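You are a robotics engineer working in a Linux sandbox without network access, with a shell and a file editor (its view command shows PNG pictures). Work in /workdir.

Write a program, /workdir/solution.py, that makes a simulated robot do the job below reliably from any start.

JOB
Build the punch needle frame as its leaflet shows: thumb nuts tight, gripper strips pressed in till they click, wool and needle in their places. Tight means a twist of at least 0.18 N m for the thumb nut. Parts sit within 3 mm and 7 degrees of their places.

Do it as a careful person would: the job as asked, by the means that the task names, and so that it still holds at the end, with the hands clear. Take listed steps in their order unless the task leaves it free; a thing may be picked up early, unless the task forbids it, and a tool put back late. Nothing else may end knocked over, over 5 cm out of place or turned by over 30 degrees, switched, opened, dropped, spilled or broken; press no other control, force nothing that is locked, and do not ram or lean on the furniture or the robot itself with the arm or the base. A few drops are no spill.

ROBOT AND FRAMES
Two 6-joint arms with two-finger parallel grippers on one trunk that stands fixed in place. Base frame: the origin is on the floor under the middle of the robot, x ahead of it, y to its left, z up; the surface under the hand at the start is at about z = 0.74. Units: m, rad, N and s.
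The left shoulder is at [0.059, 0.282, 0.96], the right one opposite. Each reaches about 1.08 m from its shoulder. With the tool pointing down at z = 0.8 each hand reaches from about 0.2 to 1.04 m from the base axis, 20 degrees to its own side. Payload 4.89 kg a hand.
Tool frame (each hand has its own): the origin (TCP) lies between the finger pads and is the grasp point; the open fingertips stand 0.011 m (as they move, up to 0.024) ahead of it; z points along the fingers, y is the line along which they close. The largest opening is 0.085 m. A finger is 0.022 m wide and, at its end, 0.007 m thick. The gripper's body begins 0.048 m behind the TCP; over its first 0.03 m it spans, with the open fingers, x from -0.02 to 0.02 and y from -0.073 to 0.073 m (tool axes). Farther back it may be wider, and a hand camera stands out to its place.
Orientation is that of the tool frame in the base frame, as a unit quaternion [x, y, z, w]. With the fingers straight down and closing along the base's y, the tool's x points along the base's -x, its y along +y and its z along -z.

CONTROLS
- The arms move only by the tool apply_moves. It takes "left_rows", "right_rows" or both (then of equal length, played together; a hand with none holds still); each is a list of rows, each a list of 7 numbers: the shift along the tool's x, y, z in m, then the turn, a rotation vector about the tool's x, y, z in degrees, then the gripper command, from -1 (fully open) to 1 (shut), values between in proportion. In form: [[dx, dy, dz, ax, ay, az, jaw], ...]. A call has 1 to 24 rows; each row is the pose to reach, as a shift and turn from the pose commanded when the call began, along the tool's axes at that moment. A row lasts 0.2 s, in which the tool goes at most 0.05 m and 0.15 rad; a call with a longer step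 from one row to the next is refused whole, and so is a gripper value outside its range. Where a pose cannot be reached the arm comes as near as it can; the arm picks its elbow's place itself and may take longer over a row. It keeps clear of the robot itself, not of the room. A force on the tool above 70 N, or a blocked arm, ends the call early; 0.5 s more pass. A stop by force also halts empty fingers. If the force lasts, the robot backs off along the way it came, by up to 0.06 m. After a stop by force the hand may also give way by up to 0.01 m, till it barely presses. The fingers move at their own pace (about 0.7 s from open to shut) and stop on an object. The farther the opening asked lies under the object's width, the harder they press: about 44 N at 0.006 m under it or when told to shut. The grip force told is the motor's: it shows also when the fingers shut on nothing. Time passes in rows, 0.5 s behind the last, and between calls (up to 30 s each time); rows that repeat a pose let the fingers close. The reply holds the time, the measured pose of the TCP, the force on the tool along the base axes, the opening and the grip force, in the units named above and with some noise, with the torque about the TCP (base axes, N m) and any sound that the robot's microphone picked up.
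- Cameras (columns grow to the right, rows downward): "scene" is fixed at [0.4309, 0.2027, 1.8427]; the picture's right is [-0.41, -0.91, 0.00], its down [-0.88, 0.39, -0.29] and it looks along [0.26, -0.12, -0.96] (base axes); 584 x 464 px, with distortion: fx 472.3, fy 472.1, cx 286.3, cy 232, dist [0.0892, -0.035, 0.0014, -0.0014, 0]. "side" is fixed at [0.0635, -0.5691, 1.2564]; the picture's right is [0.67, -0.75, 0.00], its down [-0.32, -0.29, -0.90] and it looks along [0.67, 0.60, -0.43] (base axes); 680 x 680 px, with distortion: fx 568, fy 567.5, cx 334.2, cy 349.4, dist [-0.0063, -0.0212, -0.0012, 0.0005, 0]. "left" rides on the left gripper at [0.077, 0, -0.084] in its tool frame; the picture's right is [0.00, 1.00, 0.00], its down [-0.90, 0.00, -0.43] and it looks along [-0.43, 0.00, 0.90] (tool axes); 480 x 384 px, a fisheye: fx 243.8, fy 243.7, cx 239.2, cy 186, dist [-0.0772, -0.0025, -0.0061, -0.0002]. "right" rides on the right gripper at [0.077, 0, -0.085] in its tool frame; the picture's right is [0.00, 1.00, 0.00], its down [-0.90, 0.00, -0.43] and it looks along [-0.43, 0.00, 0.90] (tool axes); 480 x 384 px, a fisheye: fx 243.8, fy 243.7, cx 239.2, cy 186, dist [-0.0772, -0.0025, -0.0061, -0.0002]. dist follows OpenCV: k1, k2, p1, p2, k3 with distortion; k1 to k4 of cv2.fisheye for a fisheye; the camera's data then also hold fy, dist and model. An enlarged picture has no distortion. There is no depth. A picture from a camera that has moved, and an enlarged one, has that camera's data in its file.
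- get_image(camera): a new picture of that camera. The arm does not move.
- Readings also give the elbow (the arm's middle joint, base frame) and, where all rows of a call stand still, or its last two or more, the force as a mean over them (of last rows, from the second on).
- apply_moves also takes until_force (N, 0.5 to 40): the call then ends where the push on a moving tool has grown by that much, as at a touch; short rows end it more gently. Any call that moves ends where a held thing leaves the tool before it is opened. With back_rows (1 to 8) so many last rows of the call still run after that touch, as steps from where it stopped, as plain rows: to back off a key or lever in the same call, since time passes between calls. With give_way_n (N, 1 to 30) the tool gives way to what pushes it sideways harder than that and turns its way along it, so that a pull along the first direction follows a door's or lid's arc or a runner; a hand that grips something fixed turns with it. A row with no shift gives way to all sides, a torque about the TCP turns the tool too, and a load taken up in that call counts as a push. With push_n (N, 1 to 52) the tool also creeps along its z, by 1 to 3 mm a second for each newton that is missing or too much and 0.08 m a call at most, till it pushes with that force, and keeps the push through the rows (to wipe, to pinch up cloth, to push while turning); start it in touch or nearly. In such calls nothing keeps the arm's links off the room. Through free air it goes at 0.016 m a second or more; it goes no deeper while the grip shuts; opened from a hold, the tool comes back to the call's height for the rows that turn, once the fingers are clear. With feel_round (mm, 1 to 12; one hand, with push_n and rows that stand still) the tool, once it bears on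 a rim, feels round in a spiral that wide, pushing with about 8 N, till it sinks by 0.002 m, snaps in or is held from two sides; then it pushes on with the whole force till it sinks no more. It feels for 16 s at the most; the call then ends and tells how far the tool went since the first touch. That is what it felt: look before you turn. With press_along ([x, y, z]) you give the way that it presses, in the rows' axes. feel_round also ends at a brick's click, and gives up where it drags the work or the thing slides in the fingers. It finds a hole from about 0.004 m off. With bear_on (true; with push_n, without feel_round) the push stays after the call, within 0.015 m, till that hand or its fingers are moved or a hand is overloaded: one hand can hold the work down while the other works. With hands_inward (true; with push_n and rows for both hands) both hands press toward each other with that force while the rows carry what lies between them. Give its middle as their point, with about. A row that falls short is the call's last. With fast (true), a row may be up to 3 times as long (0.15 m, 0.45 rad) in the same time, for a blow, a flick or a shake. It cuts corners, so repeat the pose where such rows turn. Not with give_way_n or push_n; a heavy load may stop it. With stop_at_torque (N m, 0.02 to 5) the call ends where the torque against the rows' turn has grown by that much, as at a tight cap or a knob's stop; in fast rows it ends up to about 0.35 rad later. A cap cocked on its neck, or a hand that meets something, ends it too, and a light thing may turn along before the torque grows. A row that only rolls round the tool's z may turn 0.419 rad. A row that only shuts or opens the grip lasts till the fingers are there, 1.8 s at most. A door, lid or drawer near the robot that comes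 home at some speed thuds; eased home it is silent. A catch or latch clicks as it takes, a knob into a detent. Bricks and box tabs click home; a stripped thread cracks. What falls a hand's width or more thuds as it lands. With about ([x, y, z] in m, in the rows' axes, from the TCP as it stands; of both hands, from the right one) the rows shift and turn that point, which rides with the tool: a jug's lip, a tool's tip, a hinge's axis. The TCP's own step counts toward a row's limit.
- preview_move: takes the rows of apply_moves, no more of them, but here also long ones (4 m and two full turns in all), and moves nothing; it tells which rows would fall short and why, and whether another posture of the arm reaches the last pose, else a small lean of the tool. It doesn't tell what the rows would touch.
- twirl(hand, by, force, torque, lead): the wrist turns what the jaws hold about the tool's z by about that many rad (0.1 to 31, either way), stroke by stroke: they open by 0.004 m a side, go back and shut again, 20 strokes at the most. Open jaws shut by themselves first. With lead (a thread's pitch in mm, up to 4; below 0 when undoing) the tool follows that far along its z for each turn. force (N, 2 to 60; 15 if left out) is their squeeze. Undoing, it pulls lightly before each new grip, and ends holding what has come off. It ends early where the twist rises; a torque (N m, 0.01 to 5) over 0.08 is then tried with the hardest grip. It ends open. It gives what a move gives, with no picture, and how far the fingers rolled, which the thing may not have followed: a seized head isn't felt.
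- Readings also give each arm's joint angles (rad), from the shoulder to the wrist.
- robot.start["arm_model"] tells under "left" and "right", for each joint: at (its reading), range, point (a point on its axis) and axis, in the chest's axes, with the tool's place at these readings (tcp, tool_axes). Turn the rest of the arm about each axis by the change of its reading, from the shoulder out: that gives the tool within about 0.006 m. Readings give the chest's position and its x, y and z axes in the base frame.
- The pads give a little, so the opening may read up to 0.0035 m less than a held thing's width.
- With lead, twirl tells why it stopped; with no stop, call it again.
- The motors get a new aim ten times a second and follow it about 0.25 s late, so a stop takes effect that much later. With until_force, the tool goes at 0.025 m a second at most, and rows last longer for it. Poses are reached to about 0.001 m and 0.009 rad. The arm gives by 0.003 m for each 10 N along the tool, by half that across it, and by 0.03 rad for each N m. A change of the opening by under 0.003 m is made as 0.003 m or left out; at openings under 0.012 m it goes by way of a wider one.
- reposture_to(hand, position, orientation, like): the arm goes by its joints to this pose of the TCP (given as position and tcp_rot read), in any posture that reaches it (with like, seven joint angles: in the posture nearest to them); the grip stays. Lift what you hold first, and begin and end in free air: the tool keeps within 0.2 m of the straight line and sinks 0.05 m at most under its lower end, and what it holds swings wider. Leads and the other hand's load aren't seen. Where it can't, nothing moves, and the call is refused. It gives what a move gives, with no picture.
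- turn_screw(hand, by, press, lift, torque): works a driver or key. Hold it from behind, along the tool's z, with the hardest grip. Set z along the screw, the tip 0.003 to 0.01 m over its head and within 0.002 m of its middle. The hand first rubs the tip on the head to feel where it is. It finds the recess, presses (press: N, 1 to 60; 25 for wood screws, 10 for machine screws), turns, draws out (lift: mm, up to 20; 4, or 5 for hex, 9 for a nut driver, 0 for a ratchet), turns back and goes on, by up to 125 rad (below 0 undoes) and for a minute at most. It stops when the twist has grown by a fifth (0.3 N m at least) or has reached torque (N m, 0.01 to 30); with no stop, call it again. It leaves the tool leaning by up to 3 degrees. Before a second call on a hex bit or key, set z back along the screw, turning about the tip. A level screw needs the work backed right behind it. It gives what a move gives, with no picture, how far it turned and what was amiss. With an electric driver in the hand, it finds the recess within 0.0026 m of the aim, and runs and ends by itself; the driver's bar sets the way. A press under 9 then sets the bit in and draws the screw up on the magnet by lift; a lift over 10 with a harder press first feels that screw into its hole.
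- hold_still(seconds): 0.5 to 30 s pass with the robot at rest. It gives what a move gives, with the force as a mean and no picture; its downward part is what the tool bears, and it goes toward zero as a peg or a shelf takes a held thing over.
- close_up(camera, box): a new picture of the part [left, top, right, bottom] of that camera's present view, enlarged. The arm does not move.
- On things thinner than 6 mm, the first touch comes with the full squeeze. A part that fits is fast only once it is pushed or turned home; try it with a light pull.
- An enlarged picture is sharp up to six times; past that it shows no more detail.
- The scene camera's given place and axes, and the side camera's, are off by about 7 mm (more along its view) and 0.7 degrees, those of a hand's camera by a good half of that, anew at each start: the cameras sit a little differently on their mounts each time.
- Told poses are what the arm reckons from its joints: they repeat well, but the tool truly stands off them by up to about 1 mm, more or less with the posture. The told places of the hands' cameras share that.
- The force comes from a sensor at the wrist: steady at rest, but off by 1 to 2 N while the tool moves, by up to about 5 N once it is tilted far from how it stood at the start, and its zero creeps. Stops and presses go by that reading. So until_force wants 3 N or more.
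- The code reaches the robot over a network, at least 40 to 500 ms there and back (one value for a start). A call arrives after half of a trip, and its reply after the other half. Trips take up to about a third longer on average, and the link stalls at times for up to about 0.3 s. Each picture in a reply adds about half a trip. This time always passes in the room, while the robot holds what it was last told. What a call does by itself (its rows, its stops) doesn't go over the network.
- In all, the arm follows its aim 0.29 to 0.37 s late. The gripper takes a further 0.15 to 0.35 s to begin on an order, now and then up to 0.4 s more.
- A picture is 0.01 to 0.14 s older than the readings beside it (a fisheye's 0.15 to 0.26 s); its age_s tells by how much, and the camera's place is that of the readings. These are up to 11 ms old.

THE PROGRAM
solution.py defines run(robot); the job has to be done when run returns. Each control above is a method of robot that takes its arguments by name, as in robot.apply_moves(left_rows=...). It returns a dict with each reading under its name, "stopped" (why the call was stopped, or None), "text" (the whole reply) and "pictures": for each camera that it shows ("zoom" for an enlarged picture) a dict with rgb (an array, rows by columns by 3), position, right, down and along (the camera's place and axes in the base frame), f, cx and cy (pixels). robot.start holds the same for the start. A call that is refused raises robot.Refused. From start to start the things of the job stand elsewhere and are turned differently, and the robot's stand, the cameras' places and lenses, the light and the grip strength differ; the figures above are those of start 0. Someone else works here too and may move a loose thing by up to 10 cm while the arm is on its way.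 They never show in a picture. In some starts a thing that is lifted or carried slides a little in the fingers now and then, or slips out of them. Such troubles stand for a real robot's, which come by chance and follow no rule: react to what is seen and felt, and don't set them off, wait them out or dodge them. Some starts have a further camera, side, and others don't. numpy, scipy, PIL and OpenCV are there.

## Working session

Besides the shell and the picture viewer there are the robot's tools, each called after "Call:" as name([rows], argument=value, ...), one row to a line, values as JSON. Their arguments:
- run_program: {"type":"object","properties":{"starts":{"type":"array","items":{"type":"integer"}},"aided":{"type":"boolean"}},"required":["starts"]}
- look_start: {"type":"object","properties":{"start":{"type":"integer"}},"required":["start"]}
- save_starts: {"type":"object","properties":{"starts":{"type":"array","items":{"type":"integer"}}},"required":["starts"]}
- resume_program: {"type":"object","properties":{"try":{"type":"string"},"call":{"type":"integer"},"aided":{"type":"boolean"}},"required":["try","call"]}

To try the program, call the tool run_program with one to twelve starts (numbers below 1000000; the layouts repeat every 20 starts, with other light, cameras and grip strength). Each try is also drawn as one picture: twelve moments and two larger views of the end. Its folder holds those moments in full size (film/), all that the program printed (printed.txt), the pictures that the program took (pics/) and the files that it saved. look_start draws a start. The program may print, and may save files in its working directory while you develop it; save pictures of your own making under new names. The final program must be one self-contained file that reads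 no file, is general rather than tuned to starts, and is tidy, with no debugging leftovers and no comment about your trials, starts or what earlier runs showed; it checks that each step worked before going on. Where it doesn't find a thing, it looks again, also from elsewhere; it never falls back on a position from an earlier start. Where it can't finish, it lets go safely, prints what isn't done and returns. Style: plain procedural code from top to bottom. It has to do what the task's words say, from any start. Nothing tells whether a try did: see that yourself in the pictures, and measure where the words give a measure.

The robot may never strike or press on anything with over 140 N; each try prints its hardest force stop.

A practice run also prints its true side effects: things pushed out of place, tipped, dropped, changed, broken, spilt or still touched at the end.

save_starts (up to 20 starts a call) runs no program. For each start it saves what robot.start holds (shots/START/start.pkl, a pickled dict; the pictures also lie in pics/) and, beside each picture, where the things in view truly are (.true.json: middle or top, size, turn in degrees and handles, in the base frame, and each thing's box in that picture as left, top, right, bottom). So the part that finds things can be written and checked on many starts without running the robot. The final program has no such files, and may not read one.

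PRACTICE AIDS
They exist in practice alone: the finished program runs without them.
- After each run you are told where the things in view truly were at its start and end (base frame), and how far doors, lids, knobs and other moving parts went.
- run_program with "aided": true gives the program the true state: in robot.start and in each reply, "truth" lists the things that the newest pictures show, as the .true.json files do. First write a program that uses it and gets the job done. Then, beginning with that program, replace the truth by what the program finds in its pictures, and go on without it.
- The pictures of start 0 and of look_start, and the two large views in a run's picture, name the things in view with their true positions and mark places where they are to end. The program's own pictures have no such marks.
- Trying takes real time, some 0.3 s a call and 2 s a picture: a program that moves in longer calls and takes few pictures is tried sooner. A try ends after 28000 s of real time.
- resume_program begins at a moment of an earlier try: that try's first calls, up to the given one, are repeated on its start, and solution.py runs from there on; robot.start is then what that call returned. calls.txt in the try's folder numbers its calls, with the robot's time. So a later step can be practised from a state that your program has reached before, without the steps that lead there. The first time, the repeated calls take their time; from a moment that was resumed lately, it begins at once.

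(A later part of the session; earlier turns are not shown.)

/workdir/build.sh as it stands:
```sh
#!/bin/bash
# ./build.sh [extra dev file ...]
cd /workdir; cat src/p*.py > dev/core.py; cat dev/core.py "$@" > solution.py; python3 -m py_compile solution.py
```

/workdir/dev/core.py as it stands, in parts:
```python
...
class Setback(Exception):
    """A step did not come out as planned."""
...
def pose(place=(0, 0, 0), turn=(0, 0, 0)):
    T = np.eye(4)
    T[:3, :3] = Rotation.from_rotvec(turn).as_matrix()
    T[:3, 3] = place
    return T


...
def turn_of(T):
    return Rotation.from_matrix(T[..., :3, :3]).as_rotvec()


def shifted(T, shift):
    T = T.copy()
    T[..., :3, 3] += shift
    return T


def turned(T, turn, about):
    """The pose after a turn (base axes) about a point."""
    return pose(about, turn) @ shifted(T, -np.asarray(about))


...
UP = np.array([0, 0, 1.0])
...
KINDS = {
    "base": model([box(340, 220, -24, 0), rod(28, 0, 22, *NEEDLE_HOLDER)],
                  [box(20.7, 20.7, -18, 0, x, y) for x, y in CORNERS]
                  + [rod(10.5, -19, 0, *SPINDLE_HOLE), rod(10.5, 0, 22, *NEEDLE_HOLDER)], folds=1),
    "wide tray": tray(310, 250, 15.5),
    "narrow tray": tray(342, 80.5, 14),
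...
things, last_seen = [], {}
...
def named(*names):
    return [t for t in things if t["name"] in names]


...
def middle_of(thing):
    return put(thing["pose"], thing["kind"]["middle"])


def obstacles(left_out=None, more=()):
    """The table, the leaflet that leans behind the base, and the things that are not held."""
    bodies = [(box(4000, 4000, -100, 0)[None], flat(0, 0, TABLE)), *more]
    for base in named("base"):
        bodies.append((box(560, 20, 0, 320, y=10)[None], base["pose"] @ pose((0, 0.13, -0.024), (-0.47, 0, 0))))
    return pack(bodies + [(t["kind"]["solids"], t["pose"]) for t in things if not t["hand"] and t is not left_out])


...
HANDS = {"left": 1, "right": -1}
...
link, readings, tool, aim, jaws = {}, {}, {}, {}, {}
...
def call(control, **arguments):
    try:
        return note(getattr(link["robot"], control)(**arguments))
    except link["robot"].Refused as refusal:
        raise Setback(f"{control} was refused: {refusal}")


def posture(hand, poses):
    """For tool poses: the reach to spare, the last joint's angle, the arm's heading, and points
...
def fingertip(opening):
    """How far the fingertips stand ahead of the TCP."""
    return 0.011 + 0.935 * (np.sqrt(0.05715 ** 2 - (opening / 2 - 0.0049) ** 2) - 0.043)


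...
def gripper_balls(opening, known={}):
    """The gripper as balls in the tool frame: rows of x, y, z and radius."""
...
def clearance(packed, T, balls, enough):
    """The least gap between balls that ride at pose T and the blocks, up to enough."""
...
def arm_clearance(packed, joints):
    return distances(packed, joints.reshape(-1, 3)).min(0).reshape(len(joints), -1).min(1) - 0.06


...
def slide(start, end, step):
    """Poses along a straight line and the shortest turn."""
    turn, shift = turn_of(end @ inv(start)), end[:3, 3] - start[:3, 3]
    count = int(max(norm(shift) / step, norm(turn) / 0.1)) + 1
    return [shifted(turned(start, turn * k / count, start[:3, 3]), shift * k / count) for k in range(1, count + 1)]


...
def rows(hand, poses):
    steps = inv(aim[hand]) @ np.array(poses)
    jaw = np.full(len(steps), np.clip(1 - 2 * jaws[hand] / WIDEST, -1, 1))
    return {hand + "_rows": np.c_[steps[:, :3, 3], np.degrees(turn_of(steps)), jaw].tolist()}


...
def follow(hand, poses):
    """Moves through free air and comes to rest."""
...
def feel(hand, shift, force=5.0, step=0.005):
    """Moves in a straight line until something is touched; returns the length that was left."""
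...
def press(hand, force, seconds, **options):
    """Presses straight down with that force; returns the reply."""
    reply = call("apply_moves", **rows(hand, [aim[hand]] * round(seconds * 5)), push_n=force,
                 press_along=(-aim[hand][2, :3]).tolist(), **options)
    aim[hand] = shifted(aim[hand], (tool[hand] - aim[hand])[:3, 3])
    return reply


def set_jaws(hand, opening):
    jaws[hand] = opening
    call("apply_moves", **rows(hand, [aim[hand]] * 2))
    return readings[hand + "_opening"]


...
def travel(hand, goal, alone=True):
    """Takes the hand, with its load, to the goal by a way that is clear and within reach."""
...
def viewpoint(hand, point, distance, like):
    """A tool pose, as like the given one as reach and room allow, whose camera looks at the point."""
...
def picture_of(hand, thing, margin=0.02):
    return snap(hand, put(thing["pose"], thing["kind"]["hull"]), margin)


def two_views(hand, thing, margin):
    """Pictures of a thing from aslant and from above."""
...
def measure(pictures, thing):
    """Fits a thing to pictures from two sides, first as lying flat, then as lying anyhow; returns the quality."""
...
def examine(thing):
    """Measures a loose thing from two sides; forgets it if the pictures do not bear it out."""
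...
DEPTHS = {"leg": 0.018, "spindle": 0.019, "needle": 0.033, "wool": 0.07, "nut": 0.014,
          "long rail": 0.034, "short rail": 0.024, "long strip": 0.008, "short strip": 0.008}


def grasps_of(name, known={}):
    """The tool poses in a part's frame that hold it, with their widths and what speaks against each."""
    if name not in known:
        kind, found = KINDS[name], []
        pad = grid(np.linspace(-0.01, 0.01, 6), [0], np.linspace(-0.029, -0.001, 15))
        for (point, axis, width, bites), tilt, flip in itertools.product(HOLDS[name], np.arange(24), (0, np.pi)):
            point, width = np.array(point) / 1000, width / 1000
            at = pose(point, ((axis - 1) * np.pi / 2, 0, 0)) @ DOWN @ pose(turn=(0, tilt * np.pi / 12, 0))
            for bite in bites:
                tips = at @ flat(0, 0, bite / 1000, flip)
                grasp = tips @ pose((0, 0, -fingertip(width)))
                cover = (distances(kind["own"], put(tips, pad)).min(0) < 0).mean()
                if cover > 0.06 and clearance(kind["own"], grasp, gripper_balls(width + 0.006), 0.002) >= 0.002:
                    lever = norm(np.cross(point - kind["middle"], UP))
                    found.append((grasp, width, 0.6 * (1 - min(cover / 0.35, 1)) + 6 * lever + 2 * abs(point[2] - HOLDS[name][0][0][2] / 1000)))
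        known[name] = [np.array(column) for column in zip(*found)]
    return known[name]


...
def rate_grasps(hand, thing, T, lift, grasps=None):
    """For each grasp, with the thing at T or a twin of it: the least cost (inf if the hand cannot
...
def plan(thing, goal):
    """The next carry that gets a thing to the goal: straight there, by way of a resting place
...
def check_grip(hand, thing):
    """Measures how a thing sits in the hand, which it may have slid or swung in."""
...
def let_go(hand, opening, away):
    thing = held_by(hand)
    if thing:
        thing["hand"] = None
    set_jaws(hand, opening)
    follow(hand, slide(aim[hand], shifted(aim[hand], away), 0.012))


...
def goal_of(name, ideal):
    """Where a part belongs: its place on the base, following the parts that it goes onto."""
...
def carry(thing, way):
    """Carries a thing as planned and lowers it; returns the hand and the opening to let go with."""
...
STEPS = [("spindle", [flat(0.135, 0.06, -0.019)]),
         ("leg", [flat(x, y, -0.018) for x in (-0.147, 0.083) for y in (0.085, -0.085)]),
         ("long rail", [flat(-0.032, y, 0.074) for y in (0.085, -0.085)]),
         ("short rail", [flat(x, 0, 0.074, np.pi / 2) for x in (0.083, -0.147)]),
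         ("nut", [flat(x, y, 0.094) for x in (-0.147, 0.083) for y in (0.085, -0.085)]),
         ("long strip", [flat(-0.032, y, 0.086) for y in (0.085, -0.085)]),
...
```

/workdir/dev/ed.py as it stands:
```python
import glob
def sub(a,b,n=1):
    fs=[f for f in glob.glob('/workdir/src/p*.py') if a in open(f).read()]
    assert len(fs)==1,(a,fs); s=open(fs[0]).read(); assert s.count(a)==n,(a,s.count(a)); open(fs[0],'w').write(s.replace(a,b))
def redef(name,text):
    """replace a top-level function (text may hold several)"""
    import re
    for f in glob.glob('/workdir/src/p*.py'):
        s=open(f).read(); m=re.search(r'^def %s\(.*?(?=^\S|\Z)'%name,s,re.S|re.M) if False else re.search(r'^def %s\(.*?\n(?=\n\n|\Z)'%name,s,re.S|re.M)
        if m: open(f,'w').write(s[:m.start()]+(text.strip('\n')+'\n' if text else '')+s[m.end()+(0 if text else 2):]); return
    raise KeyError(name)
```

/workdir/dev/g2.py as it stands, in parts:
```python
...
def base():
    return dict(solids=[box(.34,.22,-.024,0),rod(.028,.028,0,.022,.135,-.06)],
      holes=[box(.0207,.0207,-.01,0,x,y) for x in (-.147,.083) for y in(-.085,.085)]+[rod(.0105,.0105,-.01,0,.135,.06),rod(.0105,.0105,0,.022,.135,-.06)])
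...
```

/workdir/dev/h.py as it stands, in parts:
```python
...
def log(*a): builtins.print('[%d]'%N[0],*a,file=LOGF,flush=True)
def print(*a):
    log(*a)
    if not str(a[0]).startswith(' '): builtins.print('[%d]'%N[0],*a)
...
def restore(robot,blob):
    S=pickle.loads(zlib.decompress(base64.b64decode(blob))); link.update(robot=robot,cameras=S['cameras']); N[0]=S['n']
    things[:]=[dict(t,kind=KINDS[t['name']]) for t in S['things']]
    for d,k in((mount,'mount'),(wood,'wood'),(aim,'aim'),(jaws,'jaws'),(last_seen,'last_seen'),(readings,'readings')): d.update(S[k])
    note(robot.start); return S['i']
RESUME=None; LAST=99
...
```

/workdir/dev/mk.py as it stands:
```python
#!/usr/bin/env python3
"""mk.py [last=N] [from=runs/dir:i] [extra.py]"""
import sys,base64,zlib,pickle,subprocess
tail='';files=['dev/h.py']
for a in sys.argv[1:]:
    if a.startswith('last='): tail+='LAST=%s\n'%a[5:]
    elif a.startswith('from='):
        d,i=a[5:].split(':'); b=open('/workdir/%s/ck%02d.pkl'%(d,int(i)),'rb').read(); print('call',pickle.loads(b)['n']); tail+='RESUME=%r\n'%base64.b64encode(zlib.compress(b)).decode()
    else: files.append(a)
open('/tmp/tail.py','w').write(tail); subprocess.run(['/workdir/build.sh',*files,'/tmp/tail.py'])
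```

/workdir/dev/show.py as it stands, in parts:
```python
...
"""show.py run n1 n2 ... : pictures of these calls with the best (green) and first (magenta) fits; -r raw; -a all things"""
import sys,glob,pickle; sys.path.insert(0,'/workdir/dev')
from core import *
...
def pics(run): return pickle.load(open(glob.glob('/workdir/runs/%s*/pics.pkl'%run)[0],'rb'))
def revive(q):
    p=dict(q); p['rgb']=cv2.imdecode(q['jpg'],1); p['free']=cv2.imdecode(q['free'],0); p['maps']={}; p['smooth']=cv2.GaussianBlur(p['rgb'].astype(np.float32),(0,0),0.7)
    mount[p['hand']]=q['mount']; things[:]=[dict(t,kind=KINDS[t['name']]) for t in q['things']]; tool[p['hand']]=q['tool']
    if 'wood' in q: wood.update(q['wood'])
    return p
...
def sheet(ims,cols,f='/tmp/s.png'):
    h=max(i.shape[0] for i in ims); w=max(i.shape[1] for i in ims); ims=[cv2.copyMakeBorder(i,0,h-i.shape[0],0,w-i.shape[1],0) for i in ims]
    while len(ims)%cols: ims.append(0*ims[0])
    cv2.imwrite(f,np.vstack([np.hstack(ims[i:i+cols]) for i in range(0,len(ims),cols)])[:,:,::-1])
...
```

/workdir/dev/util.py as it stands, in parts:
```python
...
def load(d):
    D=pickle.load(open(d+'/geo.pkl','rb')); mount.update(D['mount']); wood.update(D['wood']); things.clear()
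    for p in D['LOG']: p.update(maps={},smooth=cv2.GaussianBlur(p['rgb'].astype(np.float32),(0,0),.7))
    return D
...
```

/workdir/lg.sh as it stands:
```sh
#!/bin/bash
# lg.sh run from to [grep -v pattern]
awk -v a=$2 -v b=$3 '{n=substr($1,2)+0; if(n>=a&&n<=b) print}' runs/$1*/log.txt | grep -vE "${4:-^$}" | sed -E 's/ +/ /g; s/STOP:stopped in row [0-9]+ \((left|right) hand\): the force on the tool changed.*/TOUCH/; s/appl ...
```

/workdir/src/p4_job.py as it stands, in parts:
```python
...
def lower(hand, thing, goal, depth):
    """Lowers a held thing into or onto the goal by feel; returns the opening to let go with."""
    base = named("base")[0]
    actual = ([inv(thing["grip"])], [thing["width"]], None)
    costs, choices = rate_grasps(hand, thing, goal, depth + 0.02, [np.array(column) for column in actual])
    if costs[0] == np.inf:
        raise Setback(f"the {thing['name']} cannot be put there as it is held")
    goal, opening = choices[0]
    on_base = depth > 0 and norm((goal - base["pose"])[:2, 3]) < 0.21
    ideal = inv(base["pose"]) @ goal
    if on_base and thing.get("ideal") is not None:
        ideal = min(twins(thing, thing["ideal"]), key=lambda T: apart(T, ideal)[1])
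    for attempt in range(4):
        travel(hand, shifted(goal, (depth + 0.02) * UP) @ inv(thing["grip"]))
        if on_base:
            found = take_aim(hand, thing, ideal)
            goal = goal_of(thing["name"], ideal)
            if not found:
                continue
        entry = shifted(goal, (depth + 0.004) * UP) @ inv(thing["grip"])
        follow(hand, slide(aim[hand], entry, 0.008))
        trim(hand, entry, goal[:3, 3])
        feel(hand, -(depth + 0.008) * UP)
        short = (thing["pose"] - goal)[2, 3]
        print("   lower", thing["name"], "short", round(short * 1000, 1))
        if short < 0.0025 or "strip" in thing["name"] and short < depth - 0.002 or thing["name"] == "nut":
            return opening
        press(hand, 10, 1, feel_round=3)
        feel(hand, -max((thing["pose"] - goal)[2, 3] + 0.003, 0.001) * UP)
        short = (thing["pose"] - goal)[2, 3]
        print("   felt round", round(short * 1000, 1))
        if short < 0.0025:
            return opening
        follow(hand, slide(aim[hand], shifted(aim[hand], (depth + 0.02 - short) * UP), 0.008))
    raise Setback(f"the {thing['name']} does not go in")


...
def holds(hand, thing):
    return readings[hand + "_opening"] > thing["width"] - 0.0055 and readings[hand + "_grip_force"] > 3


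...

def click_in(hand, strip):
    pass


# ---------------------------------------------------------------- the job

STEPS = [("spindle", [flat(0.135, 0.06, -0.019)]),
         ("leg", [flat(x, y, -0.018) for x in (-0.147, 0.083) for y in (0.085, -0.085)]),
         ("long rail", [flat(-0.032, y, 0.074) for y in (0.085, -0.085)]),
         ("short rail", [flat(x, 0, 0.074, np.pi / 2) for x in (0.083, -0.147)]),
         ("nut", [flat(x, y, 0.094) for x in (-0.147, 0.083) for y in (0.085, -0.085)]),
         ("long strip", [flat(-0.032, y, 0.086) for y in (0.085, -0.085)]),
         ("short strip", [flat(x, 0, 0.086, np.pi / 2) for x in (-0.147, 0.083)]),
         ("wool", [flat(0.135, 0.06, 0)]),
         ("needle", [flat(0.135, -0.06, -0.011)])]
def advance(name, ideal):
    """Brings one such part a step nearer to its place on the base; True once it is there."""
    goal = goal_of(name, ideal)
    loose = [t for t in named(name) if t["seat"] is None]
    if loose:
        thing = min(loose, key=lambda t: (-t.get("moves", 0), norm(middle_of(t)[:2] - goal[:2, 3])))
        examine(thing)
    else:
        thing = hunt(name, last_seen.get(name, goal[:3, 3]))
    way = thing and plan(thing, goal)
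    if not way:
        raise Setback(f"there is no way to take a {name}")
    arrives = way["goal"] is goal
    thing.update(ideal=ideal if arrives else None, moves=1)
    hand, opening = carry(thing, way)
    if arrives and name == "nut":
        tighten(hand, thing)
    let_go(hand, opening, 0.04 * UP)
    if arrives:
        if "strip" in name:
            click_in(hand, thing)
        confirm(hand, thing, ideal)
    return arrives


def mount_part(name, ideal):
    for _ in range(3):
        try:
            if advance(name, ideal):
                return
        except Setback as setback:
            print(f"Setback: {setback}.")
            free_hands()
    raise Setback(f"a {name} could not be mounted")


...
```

```bash
cd /workdir
cat > /tmp/e.py <<'EOF'
import sys; sys.path.insert(0,'/workdir/dev')
from ed import *
redef('tighten','''
def swing(hand, nut, to_sink):
    """How far back and how far on (clockwise from above) the hand can swing about a nut's axis."""
    packed, balls = obstacles(nut), gripper_balls(nut["width"] + 0.008)
    ends = []
    for way in (-1, 1):
        angles = way * np.arange(37) * np.pi / 36
        poses = np.array([shifted(turned(aim[hand], -a * UP, middle_of(nut)), -to_sink * UP) for a in angles])
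        spare, roll, _, joints = posture(hand, poses)
        clear = [clearance(packed, T, balls, 0.001) > 0 for T in poses]
        free = (spare > 0) & (np.abs(np.diff(roll, prepend=roll[0])) < 1) & (arm_clearance(packed, joints) > 0.01) & clear
        ends.append(angles[max(np.argmin(np.r_[free, False]) - 1, 0)])
    return ends


def tighten(hand, nut, seat):
    """Turns a nut down its stud stroke by stroke, at last slowly until the twist is well over what is asked."""
    start, axis, to_sink = aim[hand], middle_of(nut), (nut["pose"] - seat)[2, 3]
    back, on = swing(hand, nut, to_sink)
    on = min(on, max(np.pi / 2, back + np.pi))
    nut["hand"], angle, turns, snug = None, 0.0, 0.0, False

    def at(a):
        return shifted(turned(start, -a * UP, axis), -min(turns * PITCH, to_sink) * UP)

    while turns < 14 and on - back > FLAT:
        flats = min(int((angle - back + 1e-6) / FLAT), int((angle - on + np.pi + 1e-6) / FLAT))
        if flats:
            jaws[hand] = nut["width"] + 0.008
            follow(hand, [aim[hand]] + [at(a) for a in np.linspace(angle, angle - flats * FLAT, 4 * flats + 1)[1:]])
            angle -= flats * FLAT
        jaws[hand] = nut["width"] - 0.007
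        angles = np.linspace(angle, min(on, angle + (0.6 if snug else np.pi)), 23)
        poses = [aim[hand]] + [at(a) for a in angles[1:]]
        stopped = call("apply_moves", **rows(hand, poses), stop_at_torque=TWIST if snug else 0.14)["stopped"]
        reached = min(angles[-1], angle + (-turn_of(tool[hand] @ inv(at(angle)))[2] + 1) % (2 * np.pi) - 1)
        turns, angle = turns + (reached - angle) / (2 * np.pi), reached if stopped else angles[-1]
        aim[hand] = tool[hand] if stopped else poses[-1]
        if not holds(hand, nut) or stopped and "torque" not in stopped:
            break
        if stopped and snug:
            nut["pose"] = seat
            return
        snug = snug or bool(stopped)
    nut["hand"] = hand if holds(hand, nut) else None
    raise Setback("the nut does not draw tight")
''')
sub('''def swing(hand''','''PITCH, FLAT, TWIST = 0.001, np.pi / 6, 0.3


def swing(hand''')
sub('tighten(hand, thing)\n','tighten(hand, thing, goal)\n')
sub('''        if short < 0.0025 or "strip" in thing["name"] and short < depth - 0.002 or thing["name"] == "nut":
''','''        if short < proud:
''')
sub('''        if short < 0.0025:
            return''','''        if short < proud:
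            return''')
sub('''    ideal = inv(base["pose"]) @ goal
''','''    ideal = inv(base["pose"]) @ goal
    proud = PROUD.get(thing["name"], 0.0025) if on_base else 0.0025
''')
sub('''def grasps_of(''','''# How far above its place a part stands before it is turned or pressed home.
PROUD = {"nut": 0.009, "long strip": 0.006, "short strip": 0.006}


def grasps_of(''')
sub('''"short strip": 0.008}


# How far''','''"short strip": 0.008}
# How far''')
redef('click_in','''
def click_in(hand, strip):
    T = strip["pose"]
    set_jaws(hand, 0)
    up = viewpoint(hand, middle_of(strip), 0.15, aim[hand]); travel(hand, up); picture_of(hand, strip, 0.02)
    like = inv(strip["grip"]); grasp = T @ pose((0, 0, 0.016 + fingertip(0)), turn_of(like))
    travel(hand, shifted(grasp, 0.02 * UP))
    feel(hand, -0.03 * UP)
    for force in (8, 15, 22, 30, 40, 50):
        r = press(hand, force, 1.5)
        print("   pressed", force, (tool[hand] - grasp)[2, 3] * 1000, [k for k in r if not k.startswith(("left", "right"))], r["text"][-100:].replace("\\n", "/"))
    follow(hand, slide(aim[hand], shifted(aim[hand], 0.04 * UP), 0.01))
''')
EOF
python3 /tmp/e.py; sed -i 's/^    for _ in range(3):$/    for _ in range(4):/' src/p4_job.py; python3 dev/mk.py from=runs/012_start27:9 last=13
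```

```text
call 337
```

Call:
resume_program(try="runs/012_start27", call=337)

```text
start 27: the program ran to its end; ended at 1685 s after 292 calls; force stops 0; side effects: none; picture: runs/015_start27/film.png
truly, at the start (base frame, m): frame base middle [0.629, 0.114, 0.763], turned -91.0 degrees; frame leg middle [0.501, -0.291, 0.813], turned -91.0 degrees; frame leg middle [0.573, -0.292, 0.813], turned -91.0 degrees; frame leg middle [0.645, -0.293, 0.813], turned -91.0 degrees; frame leg middle [0.717, -0.294, 0.813], turned -91.0 degrees; long rail middle [0.592, 0.565, 0.756], turned 5.0 degrees; long rail middle [0.597, 0.507, 0.756], turned 5.0 degrees; short rail middle [0.602, 0.449, 0.756], turned 5.0 degrees; short rail middle [0.608, 0.392, 0.756], turned 5.0 degrees; wool spindle middle [0.71, -0.193, 0.791], turned -91.0 degrees; rug wool cake middle [0.46, -0.01, 0.767], turned -90.0 degrees; rug needle middle [0.71, -0.238, 0.809], turned -91.0 degrees; thumb nut middle [0.473, 0.235, 0.754], turned 166.0 degrees; thumb nut middle [0.47, 0.179, 0.754], turned 17.0 degrees; thumb nut middle [0.46, 0.129, 0.754], turned -90.0 degrees; thumb nut middle [0.461, 0.054, 0.754], turned -145.0 degrees
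truly, at the end (base frame, m): frame base middle [0.629, 0.115, 0.763], turned -91.0 degrees; frame leg middle [0.543, 0.033, 0.809], turned -91.0 degrees; frame leg middle [0.546, 0.263, 0.809], turned -2.0 degrees; frame leg middle [0.713, 0.03, 0.809], turned -92.0 degrees; frame leg middle [0.716, 0.26, 0.809], turned -2.0 degrees; long rail middle [0.544, 0.147, 0.849], turned -91.0 degrees; long rail middle [0.714, 0.146, 0.849], turned -90.0 degrees; short rail middle [0.631, 0.261, 0.849], turned 0.0 degrees; short rail middle [0.628, 0.031, 0.849], turned -1.0 degrees; wool spindle middle [0.687, -0.021, 0.787], turned -61.0 degrees; rug wool cake middle [0.46, -0.01, 0.767], turned -90.0 degrees; rug needle middle [0.71, -0.239, 0.809], turned -90.0 degrees; thumb nut middle [0.716, 0.26, 0.867], turned 123.0 degrees; thumb nut middle [0.546, 0.263, 0.867], turned 31.0 degrees; thumb nut middle [0.543, 0.033, 0.867], turned -104.0 degrees; thumb nut middle [0.713, 0.03, 0.867], turned -157.0 degrees
[613] Setback: there is no way to take a long strip.
[618] Setback: there is no way to take a long strip.
[623] Setback: there is no way to take a long strip.
[628] Setback: there is no way to take a long strip.
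[629] GAVE UP a long strip could not be mounted
```

```bash
cd /workdir; W=250 ./lg.sh 015 337 410 'trim|CHECK|hold_still| ! |mean|examine|check_base' | cut -c1-210; ./lg.sh 015 410 629 | grep -E 'lower|felt|confirm [0-9]|plan|STOP|strip' | cut -c1-190
```

```text
[337] == 9 nut
[341] plan nut left cost 0.56 lean 15 open 39 grasp [ 5.1 0. 29. ] 1s
[344] fit pick nut 0.82 d [ 0. 0.1 -0. ] [0 0 0] at [474.2 235.2 745.6] 
[346] . left {'until_force': 5.0} p [469.5 235.3 775. ] F [-0.7, 0.0, -0.3] M [0.03, -0.06, -0.01] w 39.3 g 0 
[347] closed w 27.2 g 43 [-0.8, 0.2, -0.4]
[349] fit check_grip nut 0.84 d [ 0.2 0. -0.4] [0 0 0] at [473.8 235.4 796.2] 
[351] fit check_grip nut 0.92 d [ 0.3 0.3 -0.2] [0 0 0] at [716.4 259.7 893. ] 
[353] fit take_aim leg 0.69 d [0.3 0.6 0. ] [0 0 0] at [716.5 260.5 747.3] 
[357] . left {'until_force': 5.0} p [712.6 262.2 894. ] F [-0.8, 0.5, -0.1] M [-0.06, -0.14, -0.03] w 27.2 g 42 TOUCH
[357] lower nut short 6.3
[359] . left {'stop_at_torque': 0.14} p [718.9 265.3 893.8] F [-2.4, 1.4, 0.6] M [-0.1, 0.26, 0.09] w 27.2 g 43 
[362] . left {'stop_at_torque': 0.14} p [719. 265.1 893.3] F [-2.0, 0.5, -0.1] M [-0.01, 0.32, 0.04] w 27.2 g 42 
[365] . left {'stop_at_torque': 0.14} p [719. 265.1 892.9] F [-1.2, 0.1, 0.2] M [-0.04, 0.12, 0.04] w 27.2 g 42 
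[368] . left {'stop_at_torque': 0.14} p [719.4 265.1 892.2] F [-1.4, 0.2, 0.0] M [-0.02, 0.21, 0.02] w 27.2 g 42 
[371] . left {'stop_at_torque': 0.14} p [719.2 265. 892. ] F [-1.0, 1.4, 0.3] M [0.05, 0.14, 0.02] w 27.2 g 43 
[374] . left {'stop_at_torque': 0.14} p [719. 265. 891.4] F [-2.1, 0.8, 0.2] M [-0.03, 0.11, 0.07] w 27.2 g 43 
[377] . left {'stop_at_torque': 0.14} p [719.1 265.1 890.8] F [-1.8, 0.7, 0.1] M [-0.02, 0.17, 0.06] w 27.2 g 43 
[380] . left {'stop_at_torque': 0.14} p [718.9 265.3 890.5] F [-0.5, 1.3, -0.3] M [-0.1, 0.1, 0.04] w 27.2 g 43 
[383] . left {'stop_at_torque': 0.14} p [719.2 264.6 890.7] F [-1.6, 0.5, -0.1] M [0.04, 0.19, 0.03] w 27.2 g 42 
[386] . left {'stop_at_torque': 0.14} p [719.5 264.7 889.8] F [-0.8, 2.8, 0.3] M [0.19, 0.13, 0.02] w 27.2 g 42 
[389] . left {'stop_at_torque': 0.14} p [719. 264.7 889.3] F [-1.1, 0.3, 0.6] M [0.05, 0.03, 0.03] w 27.2 g 42 
[392] . left {'stop_at_torque': 0.14} p [718.9 264.9 888.9] F [-0.7, 4.2, -0.1] M [0.09, 0.0, 0.14] w 27.5 g 42 
[395] . left {'stop_at_torque': 0.14} p [713.8 254.9 889.1] F [-2.3, -0.9, -0.8] M [0.17, -0.33, -0.19] w 27.2 g 42 STOP:stopped in row 4 (left hand): the torque grew by the amount asked; the commanded pose is 
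[396] . left {'stop_at_torque': 0.3} p [712.4 256. 888.9] F [-1.3, -2.0, -0.3] M [0.17, -0.12, -0.03] w 27.2 g 42 STOP:stopped in row 7 (left hand): the torque grew by the amount asked; the commanded pose is no
[402] fit confirm nut 0.79 d [ 1.3 -1.1 0.1] [0 0 0] at [716.9 260.4 859.4] 
[402] confirm 0.79 1.6 0.1 0.0
[402] == 10 nut
[406] plan nut right cost 0.52 lean 0 open 39 grasp [-0. 0. 29.6] 1s
[410] fit pick nut 0.97 d [ 0.3 -0.3 -0.2] [0 0 0] at [471.7 178.9 745.4] 
[425] lower nut short 12.6
[426] . right {'push_n': 10, 'feel_round': 3} p [547. 263.2 893.4] F [0.2, 1.6, 1.0] M [-0.13, 0.06, 0.01] w 27.2 g 42 STOP:stopped in row 5 (right hand): it sank and bears again, or is held
[427] felt round 5.5
[465] . right {'stop_at_torque': 0.14} p [546.7 262.7 887.9] F [-0.5, 0.2, 0.4] M [-0.21, 0.16, -0.15] w 27.2 g 43 STOP:stopped in row 4 (right hand): the torque grew by the amount asked; th
[466] . right {'stop_at_torque': 0.3} p [546.6 262.6 887.8] F [-0.1, 0.9, -0.3] M [-0.38, 0.28, -0.07] w 27.2 g 43 STOP:stopped in row 10 (right hand): the torque grew by the amount asked; t
[472] confirm 0.81 1.7 0.1 0.1
[478] plan nut right cost 0.10 lean 0 open 39 grasp [-0. 0. 29.6] 1s
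[497] lower nut short 5.5
[535] . right {'stop_at_torque': 0.14} p [714. 27.5 889.3] F [-0.7, 2.1, 0.5] M [-0.14, 0.15, -0.14] w 27.2 g 43 STOP:stopped in row 4 (right hand): the torque grew by the amount asked; the 
[536] . right {'stop_at_torque': 0.3} p [713.3 27.6 889.4] F [-0.6, 0.0, 0.3] M [-0.09, -0.07, -0.09] w 26.9 g 43 STOP:stopped in row 11 (right hand): the torque grew by the amount asked; th
[542] confirm 0.78 0.7 0.1 0.1
[547] plan nut left cost 0.03 lean 0 open 39 grasp [-0. 0. 29.6] 1s
[565] lower nut short 6.2
[600] . left {'stop_at_torque': 0.14} p [543.9 33.9 887.7] F [-0.1, -0.9, -0.1] M [-0.04, -0.39, -0.11] w 28.1 g 43 STOP:stopped in row 23 (left hand): the torque grew by the amount asked; t
[602] . left {'stop_at_torque': 0.3} p [541.8 32.9 887.8] F [-1.1, 1.1, 0.3] M [-0.08, -0.14, -0.27] w 26.9 g 40 STOP:stopped in row 22 (left hand): the torque grew by the amount asked; the 
[608] confirm 0.84 1.5 0.4 0.1
[608] == 13 long strip
[613] fit examine long strip 0.84 d [ 0.9 -1.8 0.4] [0 0 3] at [ 581.6 -113.4 746.3] 
[613] fit examine long strip 0.85 d [ 0. -0. 0.1] [0 0 0] at [ 581.6 -113.4 746.4] [32.5 0.5 0. 0.9]
[613] ! there is no way to take a long strip
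[613] Setback: there is no way to take a long strip.
[618] fit examine long strip 0.79 d [ 0. -0.3 0.5] [ 0 0 -1] at [ 581.7 -113.7 746.9] [32.5 0.5 0. 0.9]
[618] fit examine long strip 0.79 d [ 0. -0. 0.2] [0 0 0] at [ 581.7 -113.7 747.2] [30.9 0.4 0. 0.5]
[618] ! there is no way to take a long strip
[618] Setback: there is no way to take a long strip.
[623] fit examine long strip 0.85 d [-0.2 0.1 -0.3] [0 0 0] at [ 581.5 -113.6 746.8] [30.9 0.4 0. 0.5]
[623] fit examine long strip 0.85 d [-0. 0. -0.1] [0 0 0] at [ 581.5 -113.5 746.7] [29.2 0.3 0. 0.7]
[623] ! there is no way to take a long strip
[623] Setback: there is no way to take a long strip.
[628] fit examine long strip 0.87 d [ 0.2 -0.1 -0.1] [0 0 0] at [ 581.7 -113.7 746.6] [29.2 0.3 0. 0.7]
[628] fit examine long strip 0.87 d [-0. 0. -0.] [0 0 0] at [ 581.7 -113.7 746.6] [29.1 0.3 0. 0.8]
[628] ! there is no way to take a long strip
[628] Setback: there is no way to take a long strip.
[629] ! a long strip could not be mounted
[629] GAVE UP a long strip could not be mounted
```

```bash
cd /workdir && cat >> dev/show.py <<'EOF'
def ck(run,i):
    S=pickle.load(open(glob.glob('/workdir/runs/%s*/ck%02d.pkl'%(run,i))[0],'rb')); things[:]=[dict(t,kind=KINDS[t['name']]) for t in S['things']]
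    for d,k in((mount,'mount'),(wood,'wood'),(aim,'aim'),(jaws,'jaws'),(last_seen,'last_seen'),(readings,'readings')): d.update(S[k])
    tool.update(aim); return S
EOF
cat > /tmp/t.py <<'EOF'
import sys,time; sys.path.insert(0,'/workdir/dev')
from show import *
np.set_printoptions(precision=1,suppress=True,linewidth=200)
ck('015',13); print([(t['name'],t['pose'][:3,3]*1e3) for t in things if 'strip' in t['name']])
t=min(named('long strip'),key=lambda t:abs(t['pose'][1,3]+.113)); goal=goal_of('long strip',STEPS[5][1][0]); G=grasps_of('long strip')
for h in HANDS:
    a=rate_grasps(h,t,t['pose'],.05)[0]; b=rate_grasps(h,t,goal,.033)[0]; print(h,len(a),np.isfinite(a).sum(),np.isfinite(b).sum())
k=[i for i in range(len(G[0])) if G[0][i][2,2]<-.99 and abs(G[0][i][0,3])<.001]
for i in k: print(G[0][i][:3,3]*1e3, clearance(obstacles(t),goal@G[0][i],gripper_balls(.012),.01)*1e3)
P=pics('015'); ims=[]
for n in (610,613,606):
    p=revive(min(P,key=lambda q:abs(q['n']-n))); ims.append(p['rgb'])
sheet(ims,3)
EOF
python3 /tmp/t.py
```

```text
[('long strip', array([ 580.7, -111.6,  746. ])), ('long strip', array([ 580.2, -152.4,  745.9])), ('short strip', array([ 580.6, -201.5,  752. ]))]
left 1280 90 0
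right 1280 90 0
[-0.   0.  27.2] -5.720430864673288
[-0.   0.  30.2] -2.9216982321347484
[-0.   0.  33.2] 0.07829644129008492
[-0.   0.  27.2] -5.720430864673288
[-0.   0.  30.2] -2.9216982321347484
[-0.   0.  33.2] 0.07829644129008492
```

View /tmp/s.png

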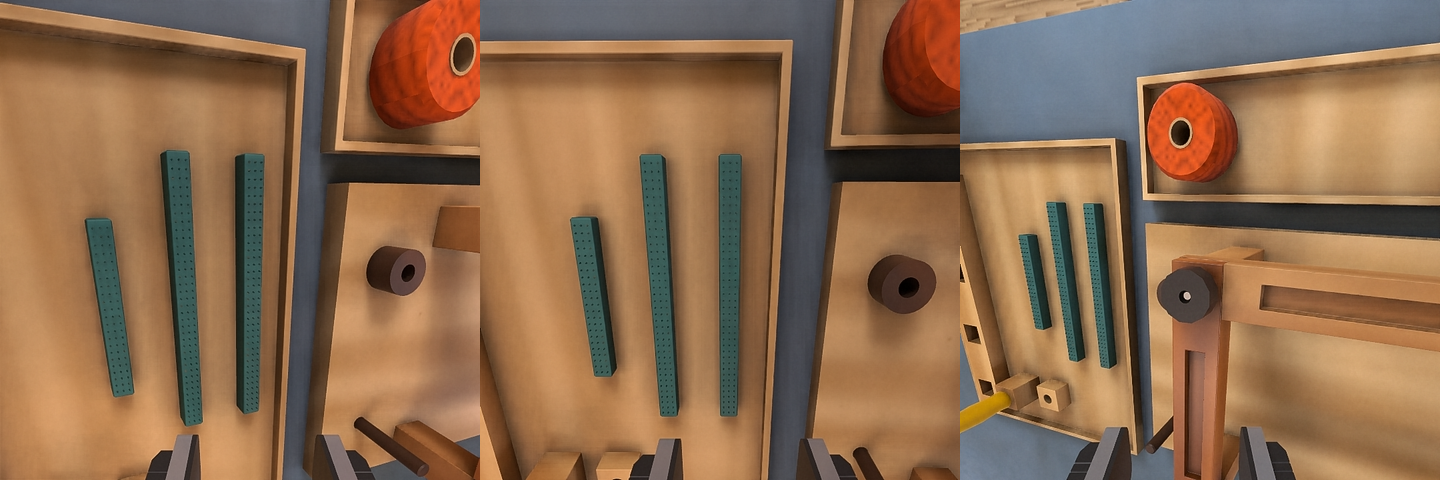

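```bash
cd /workdir && cat > dev/x4.py <<'EOF'
DEPTHS['long strip']=0.004; PROUD['long strip']=0.003
def run(robot):
  try:
    restore(robot,RESUME); name,ideal='long strip',shifted(STEPS[5][1][0],0.004*UP)
    goal=goal_of(name,ideal); thing=min(named(name),key=lambda t:abs(t['pose'][1,3]+0.113)); examine(thing); way=plan(thing,goal); thing['ideal']=ideal
    hand,opening=carry(thing,way); check_grip(hand,thing)
    log('   strip bottom over base',(inv(named('base')[0]['pose'])@thing['pose'])[:3,3]*1e3)
    let_go(hand,opening,.04*UP); measure(two_views(hand,thing,0.03),thing)
    log('   strip bottom over base',(inv(named('base')[0]['pose'])@thing['pose'])[:3,3]*1e3)
    click_in(hand,thing);  measure(two_views(hand,thing,0.03),thing)
    log('   strip bottom over base',(inv(named('base')[0]['pose'])@thing['pose'])[:3,3]*1e3)
  finally: pickle.dump(PICS,open('pics.pkl','wb'))
EOF
python3 dev/mk.py from=runs/015_start27:13 dev/x4.py
```

```text
call 608
```

Call:
resume_program(try="runs/015_start27", call=608)

```text
start 27: the program crashed; ended at 1696 s after 41 calls; force stops 0; side effects: none; picture: runs/016_start27/film.png
truly, at the start (base frame, m): frame base middle [0.629, 0.114, 0.763], turned -91.0 degrees; frame leg middle [0.501, -0.291, 0.813], turned -91.0 degrees; frame leg middle [0.573, -0.292, 0.813], turned -91.0 degrees; frame leg middle [0.645, -0.293, 0.813], turned -91.0 degrees; frame leg middle [0.717, -0.294, 0.813], turned -91.0 degrees; long rail middle [0.592, 0.565, 0.756], turned 5.0 degrees; long rail middle [0.597, 0.507, 0.756], turned 5.0 degrees; short rail middle [0.602, 0.449, 0.756], turned 5.0 degrees; short rail middle [0.608, 0.392, 0.756], turned 5.0 degrees; wool spindle middle [0.71, -0.193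, 0.791], turned -91.0 degrees; rug wool cake middle [0.46, -0.01, 0.767], turned -90.0 degrees; rug needle middle [0.71, -0.238, 0.809], turned -91.0 degrees; thumb nut middle [0.473, 0.235, 0.754], turned 166.0 degrees; thumb nut middle [0.47, 0.179, 0.754], turned 17.0 degrees; thumb nut middle [0.46, 0.129, 0.754], turned -90.0 degrees; thumb nut middle [0.461, 0.054, 0.754], turned -145.0 degrees
truly, at the end (base frame, m): frame base middle [0.629, 0.115, 0.763], turned -91.0 degrees; frame leg middle [0.543, 0.033, 0.809], turned -91.0 degrees; frame leg middle [0.546, 0.263, 0.809], turned -2.0 degrees; frame leg middle [0.713, 0.03, 0.809], turned -92.0 degrees; frame leg middle [0.716, 0.26, 0.809], turned -2.0 degrees; long rail middle [0.544, 0.147, 0.849], turned -91.0 degrees; long rail middle [0.715, 0.146, 0.849], turned -90.0 degrees; short rail middle [0.631, 0.261, 0.849], turned 0.0 degrees; short rail middle [0.629, 0.031, 0.849], turned -1.0 degrees; wool spindle middle [0.687, -0.021, 0.787], turned -61.0 degrees; rug wool cake middle [0.46, -0.01, 0.767], turned -90.0 degrees; rug needle middle [0.71, -0.239, 0.809], turned -90.0 degrees; thumb nut middle [0.716, 0.26, 0.867], turned 123.0 degrees; thumb nut middle [0.546, 0.263, 0.867], turned 31.0 degrees; thumb nut middle [0.544, 0.033, 0.867], turned -104.0 degrees; thumb nut middle [0.713, 0.03, 0.867], turned -157.0 degrees
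Traceback (most recent call last):
  File "solution.py", line 1609, in run
    click_in(hand,thing);  measure(two_views(hand,thing,0.03),thing)
    ~~~~~~~~^^^^^^^^^^^^
  File "solution.py", line 1455, in click_in
    follow(hand, slide(aim[hand], shifted(aim[hand], 0.04 * UP), 0.01))
    ~~~~~~^^^^^^^^^^^^^^^^^^^^^^^^^^^^^^^^^^^^^^^^^^^^^^^^^^^^^^^^^^^^^
  File "solution.py", line 424, in follow
    raise Setback(f"the {hand} hand did not get through: {stopped or 'it fell short'}")
<run_path>.Setback: the right hand did not get through: it fell short
```

```bash
cd /workdir && W=300 ./lg.sh 016 608 660 'trim|CHECK|hold_still|mean|examine|check_base'; python3 dev/show.py 016 624 630 634 636 639 -r
```

```text
[613] plan long strip right cost 0.42 lean 0 open 24 grasp [-0. 0. 33.2] 2s
[616] fit pick long strip 0.88 d [ 0.1 0. -0. ] [0 0 0] at [ 581.7 -113.4 746.3] 
[619] . right {'until_force': 5.0} p [ 581.3 -113.9 779.5] F [0.4, 1.0, -0.9] M [-0.15, 0.08, 0.02] w 24.0 g 0 
[620] closed w 12.1 g 29 [0.7, 1.3, -0.8]
[622] fit check_grip long strip 0.93 d [-0.4 -0.3 0.3] [ 0 -1 1] at [ 581.7 -113.9 795.8] 
[624] fit check_grip long strip 0.83 d [ 0.9 -0.8 -0.3] [ 0 7 -6] at [714.9 144.7 877.9] 
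[626] fit take_aim long rail 0.53 d [0. 0.1 0. ] [0 0 1] at [715.6 145.2 839.3] 
[630] . right {'until_force': 5.0} p [714.7 145.2 887.4] F [-0.1, 1.2, 0.9] M [-0.09, 0.04, 0.0] w 12.1 g 29 TOUCH
[630] lower long strip short -0.3
[631] fit check_grip long strip 0.96 d [-0.1 0.3 -0.3] [0 5 0] at [715.5 144.9 854.5] 
[631] strip bottom over base [-31.7 85.6 90.1]
[637] fit run long strip 0.89 d [-0.3 0.1 -0.4] [ 0 0 -2] at [715.1 145. 854.1] 
[637] strip bottom over base [-31.8 85.2 89.7]
[642] . right {'until_force': 5.0} p [714.4 145. 894.3] F [0.9, 1.3, 1.0] M [-0.2, 0.14, 0.01] w 0.0 g 34 TOUCH
[643] . right {'push_n': 8} p [714.6 145.3 894. ] F [-0.3, 0.5, 8.2] M [-0.18, 0.15, 0.05] w 0.0 g 34 
[643] pressed 8 -0.16860713201460875 ['stopped', 'text', 'clock', 'chest position', 'chest axes', 'pictures'] -0.0003, -0.0, 0.9603]/chest axes: [[1.0, 0.0, 0.0002], [0.0, 1.0, 0.0001], [-0.0002, -0.0001, 1.0]]
[644] . right {'push_n': 15} p [714.5 145.6 893.8] F [-1.6, 0.0, 14.8] M [-0.24, 0.16, 0.03] w 0.0 g 34 
[644] pressed 15 -0.3686071320145867 ['stopped', 'text', 'clock', 'chest position', 'chest axes', 'pictures'] 0005, -0.0001, 0.9603]/chest axes: [[1.0, 0.0, 0.0004], [0.0, 1.0, 0.0001], [-0.0004, -0.0001, 1.0]]
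[645] . right {'push_n': 22} p [714.3 145.3 892.8] F [-2.6, -1.7, 22.6] M [-0.24, 0.24, 0.01] w 0.0 g 34 heard: snap
[645] pressed 22 -1.3686071320145876 ['stopped', 'text', 'clock', 'chest position', 'chest axes', 'heard', 'pictures'] 2, 0.9603]/chest axes: [[1.0, 0.0, 0.0006], [0.0, 1.0, 0.0002], [-0.0006, -0.0002, 1.0]]/heard: snap
[646] . right {'push_n': 30} p [714.2 145.3 892.7] F [-4.2, -2.4, 30.9] M [-0.33, 0.25, 0.01] w 0.0 g 33 
[646] pressed 30 -1.4686071320145766 ['stopped', 'text', 'clock', 'chest position', 'chest axes', 'pictures'] 0.0008, -0.0001, 0.96]/chest axes: [[1.0, 0.0, 0.0009], [0.0, 1.0, 0.0002], [-0.0009, -0.0002, 1.0]]
[647] . right {'push_n': 40} p [714.3 145.3 892.6] F [-6.2, -3.9, 40.9] M [-0.39, 0.26, 0.0] w 0.0 g 34 
[647] pressed 40 -1.5686071320146766 ['stopped', 'text', 'clock', 'chest position', 'chest axes', 'pictures'] 0.0011, -0.0002, 0.96]/chest axes: [[1.0, 0.0, 0.0012], [0.0, 1.0, 0.0003], [-0.0012, -0.0003, 1.0]]
[648] . right {'push_n': 50} p [714.4 145.4 892.6] F [-7.8, -5.2, 49.5] M [-0.43, 0.32, 0.01] w 0.0 g 34 
[648] pressed 50 -1.5686071320146766 ['stopped', 'text', 'clock', 'chest position', 'chest axes', 'pictures'] 0.0013, -0.0002, 0.96]/chest axes: [[1.0, 0.0, 0.0014], [0.0, 1.0, 0.0004], [-0.0014, -0.0004, 1.0]]
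[649] ! the right hand did not get through: it fell short
```

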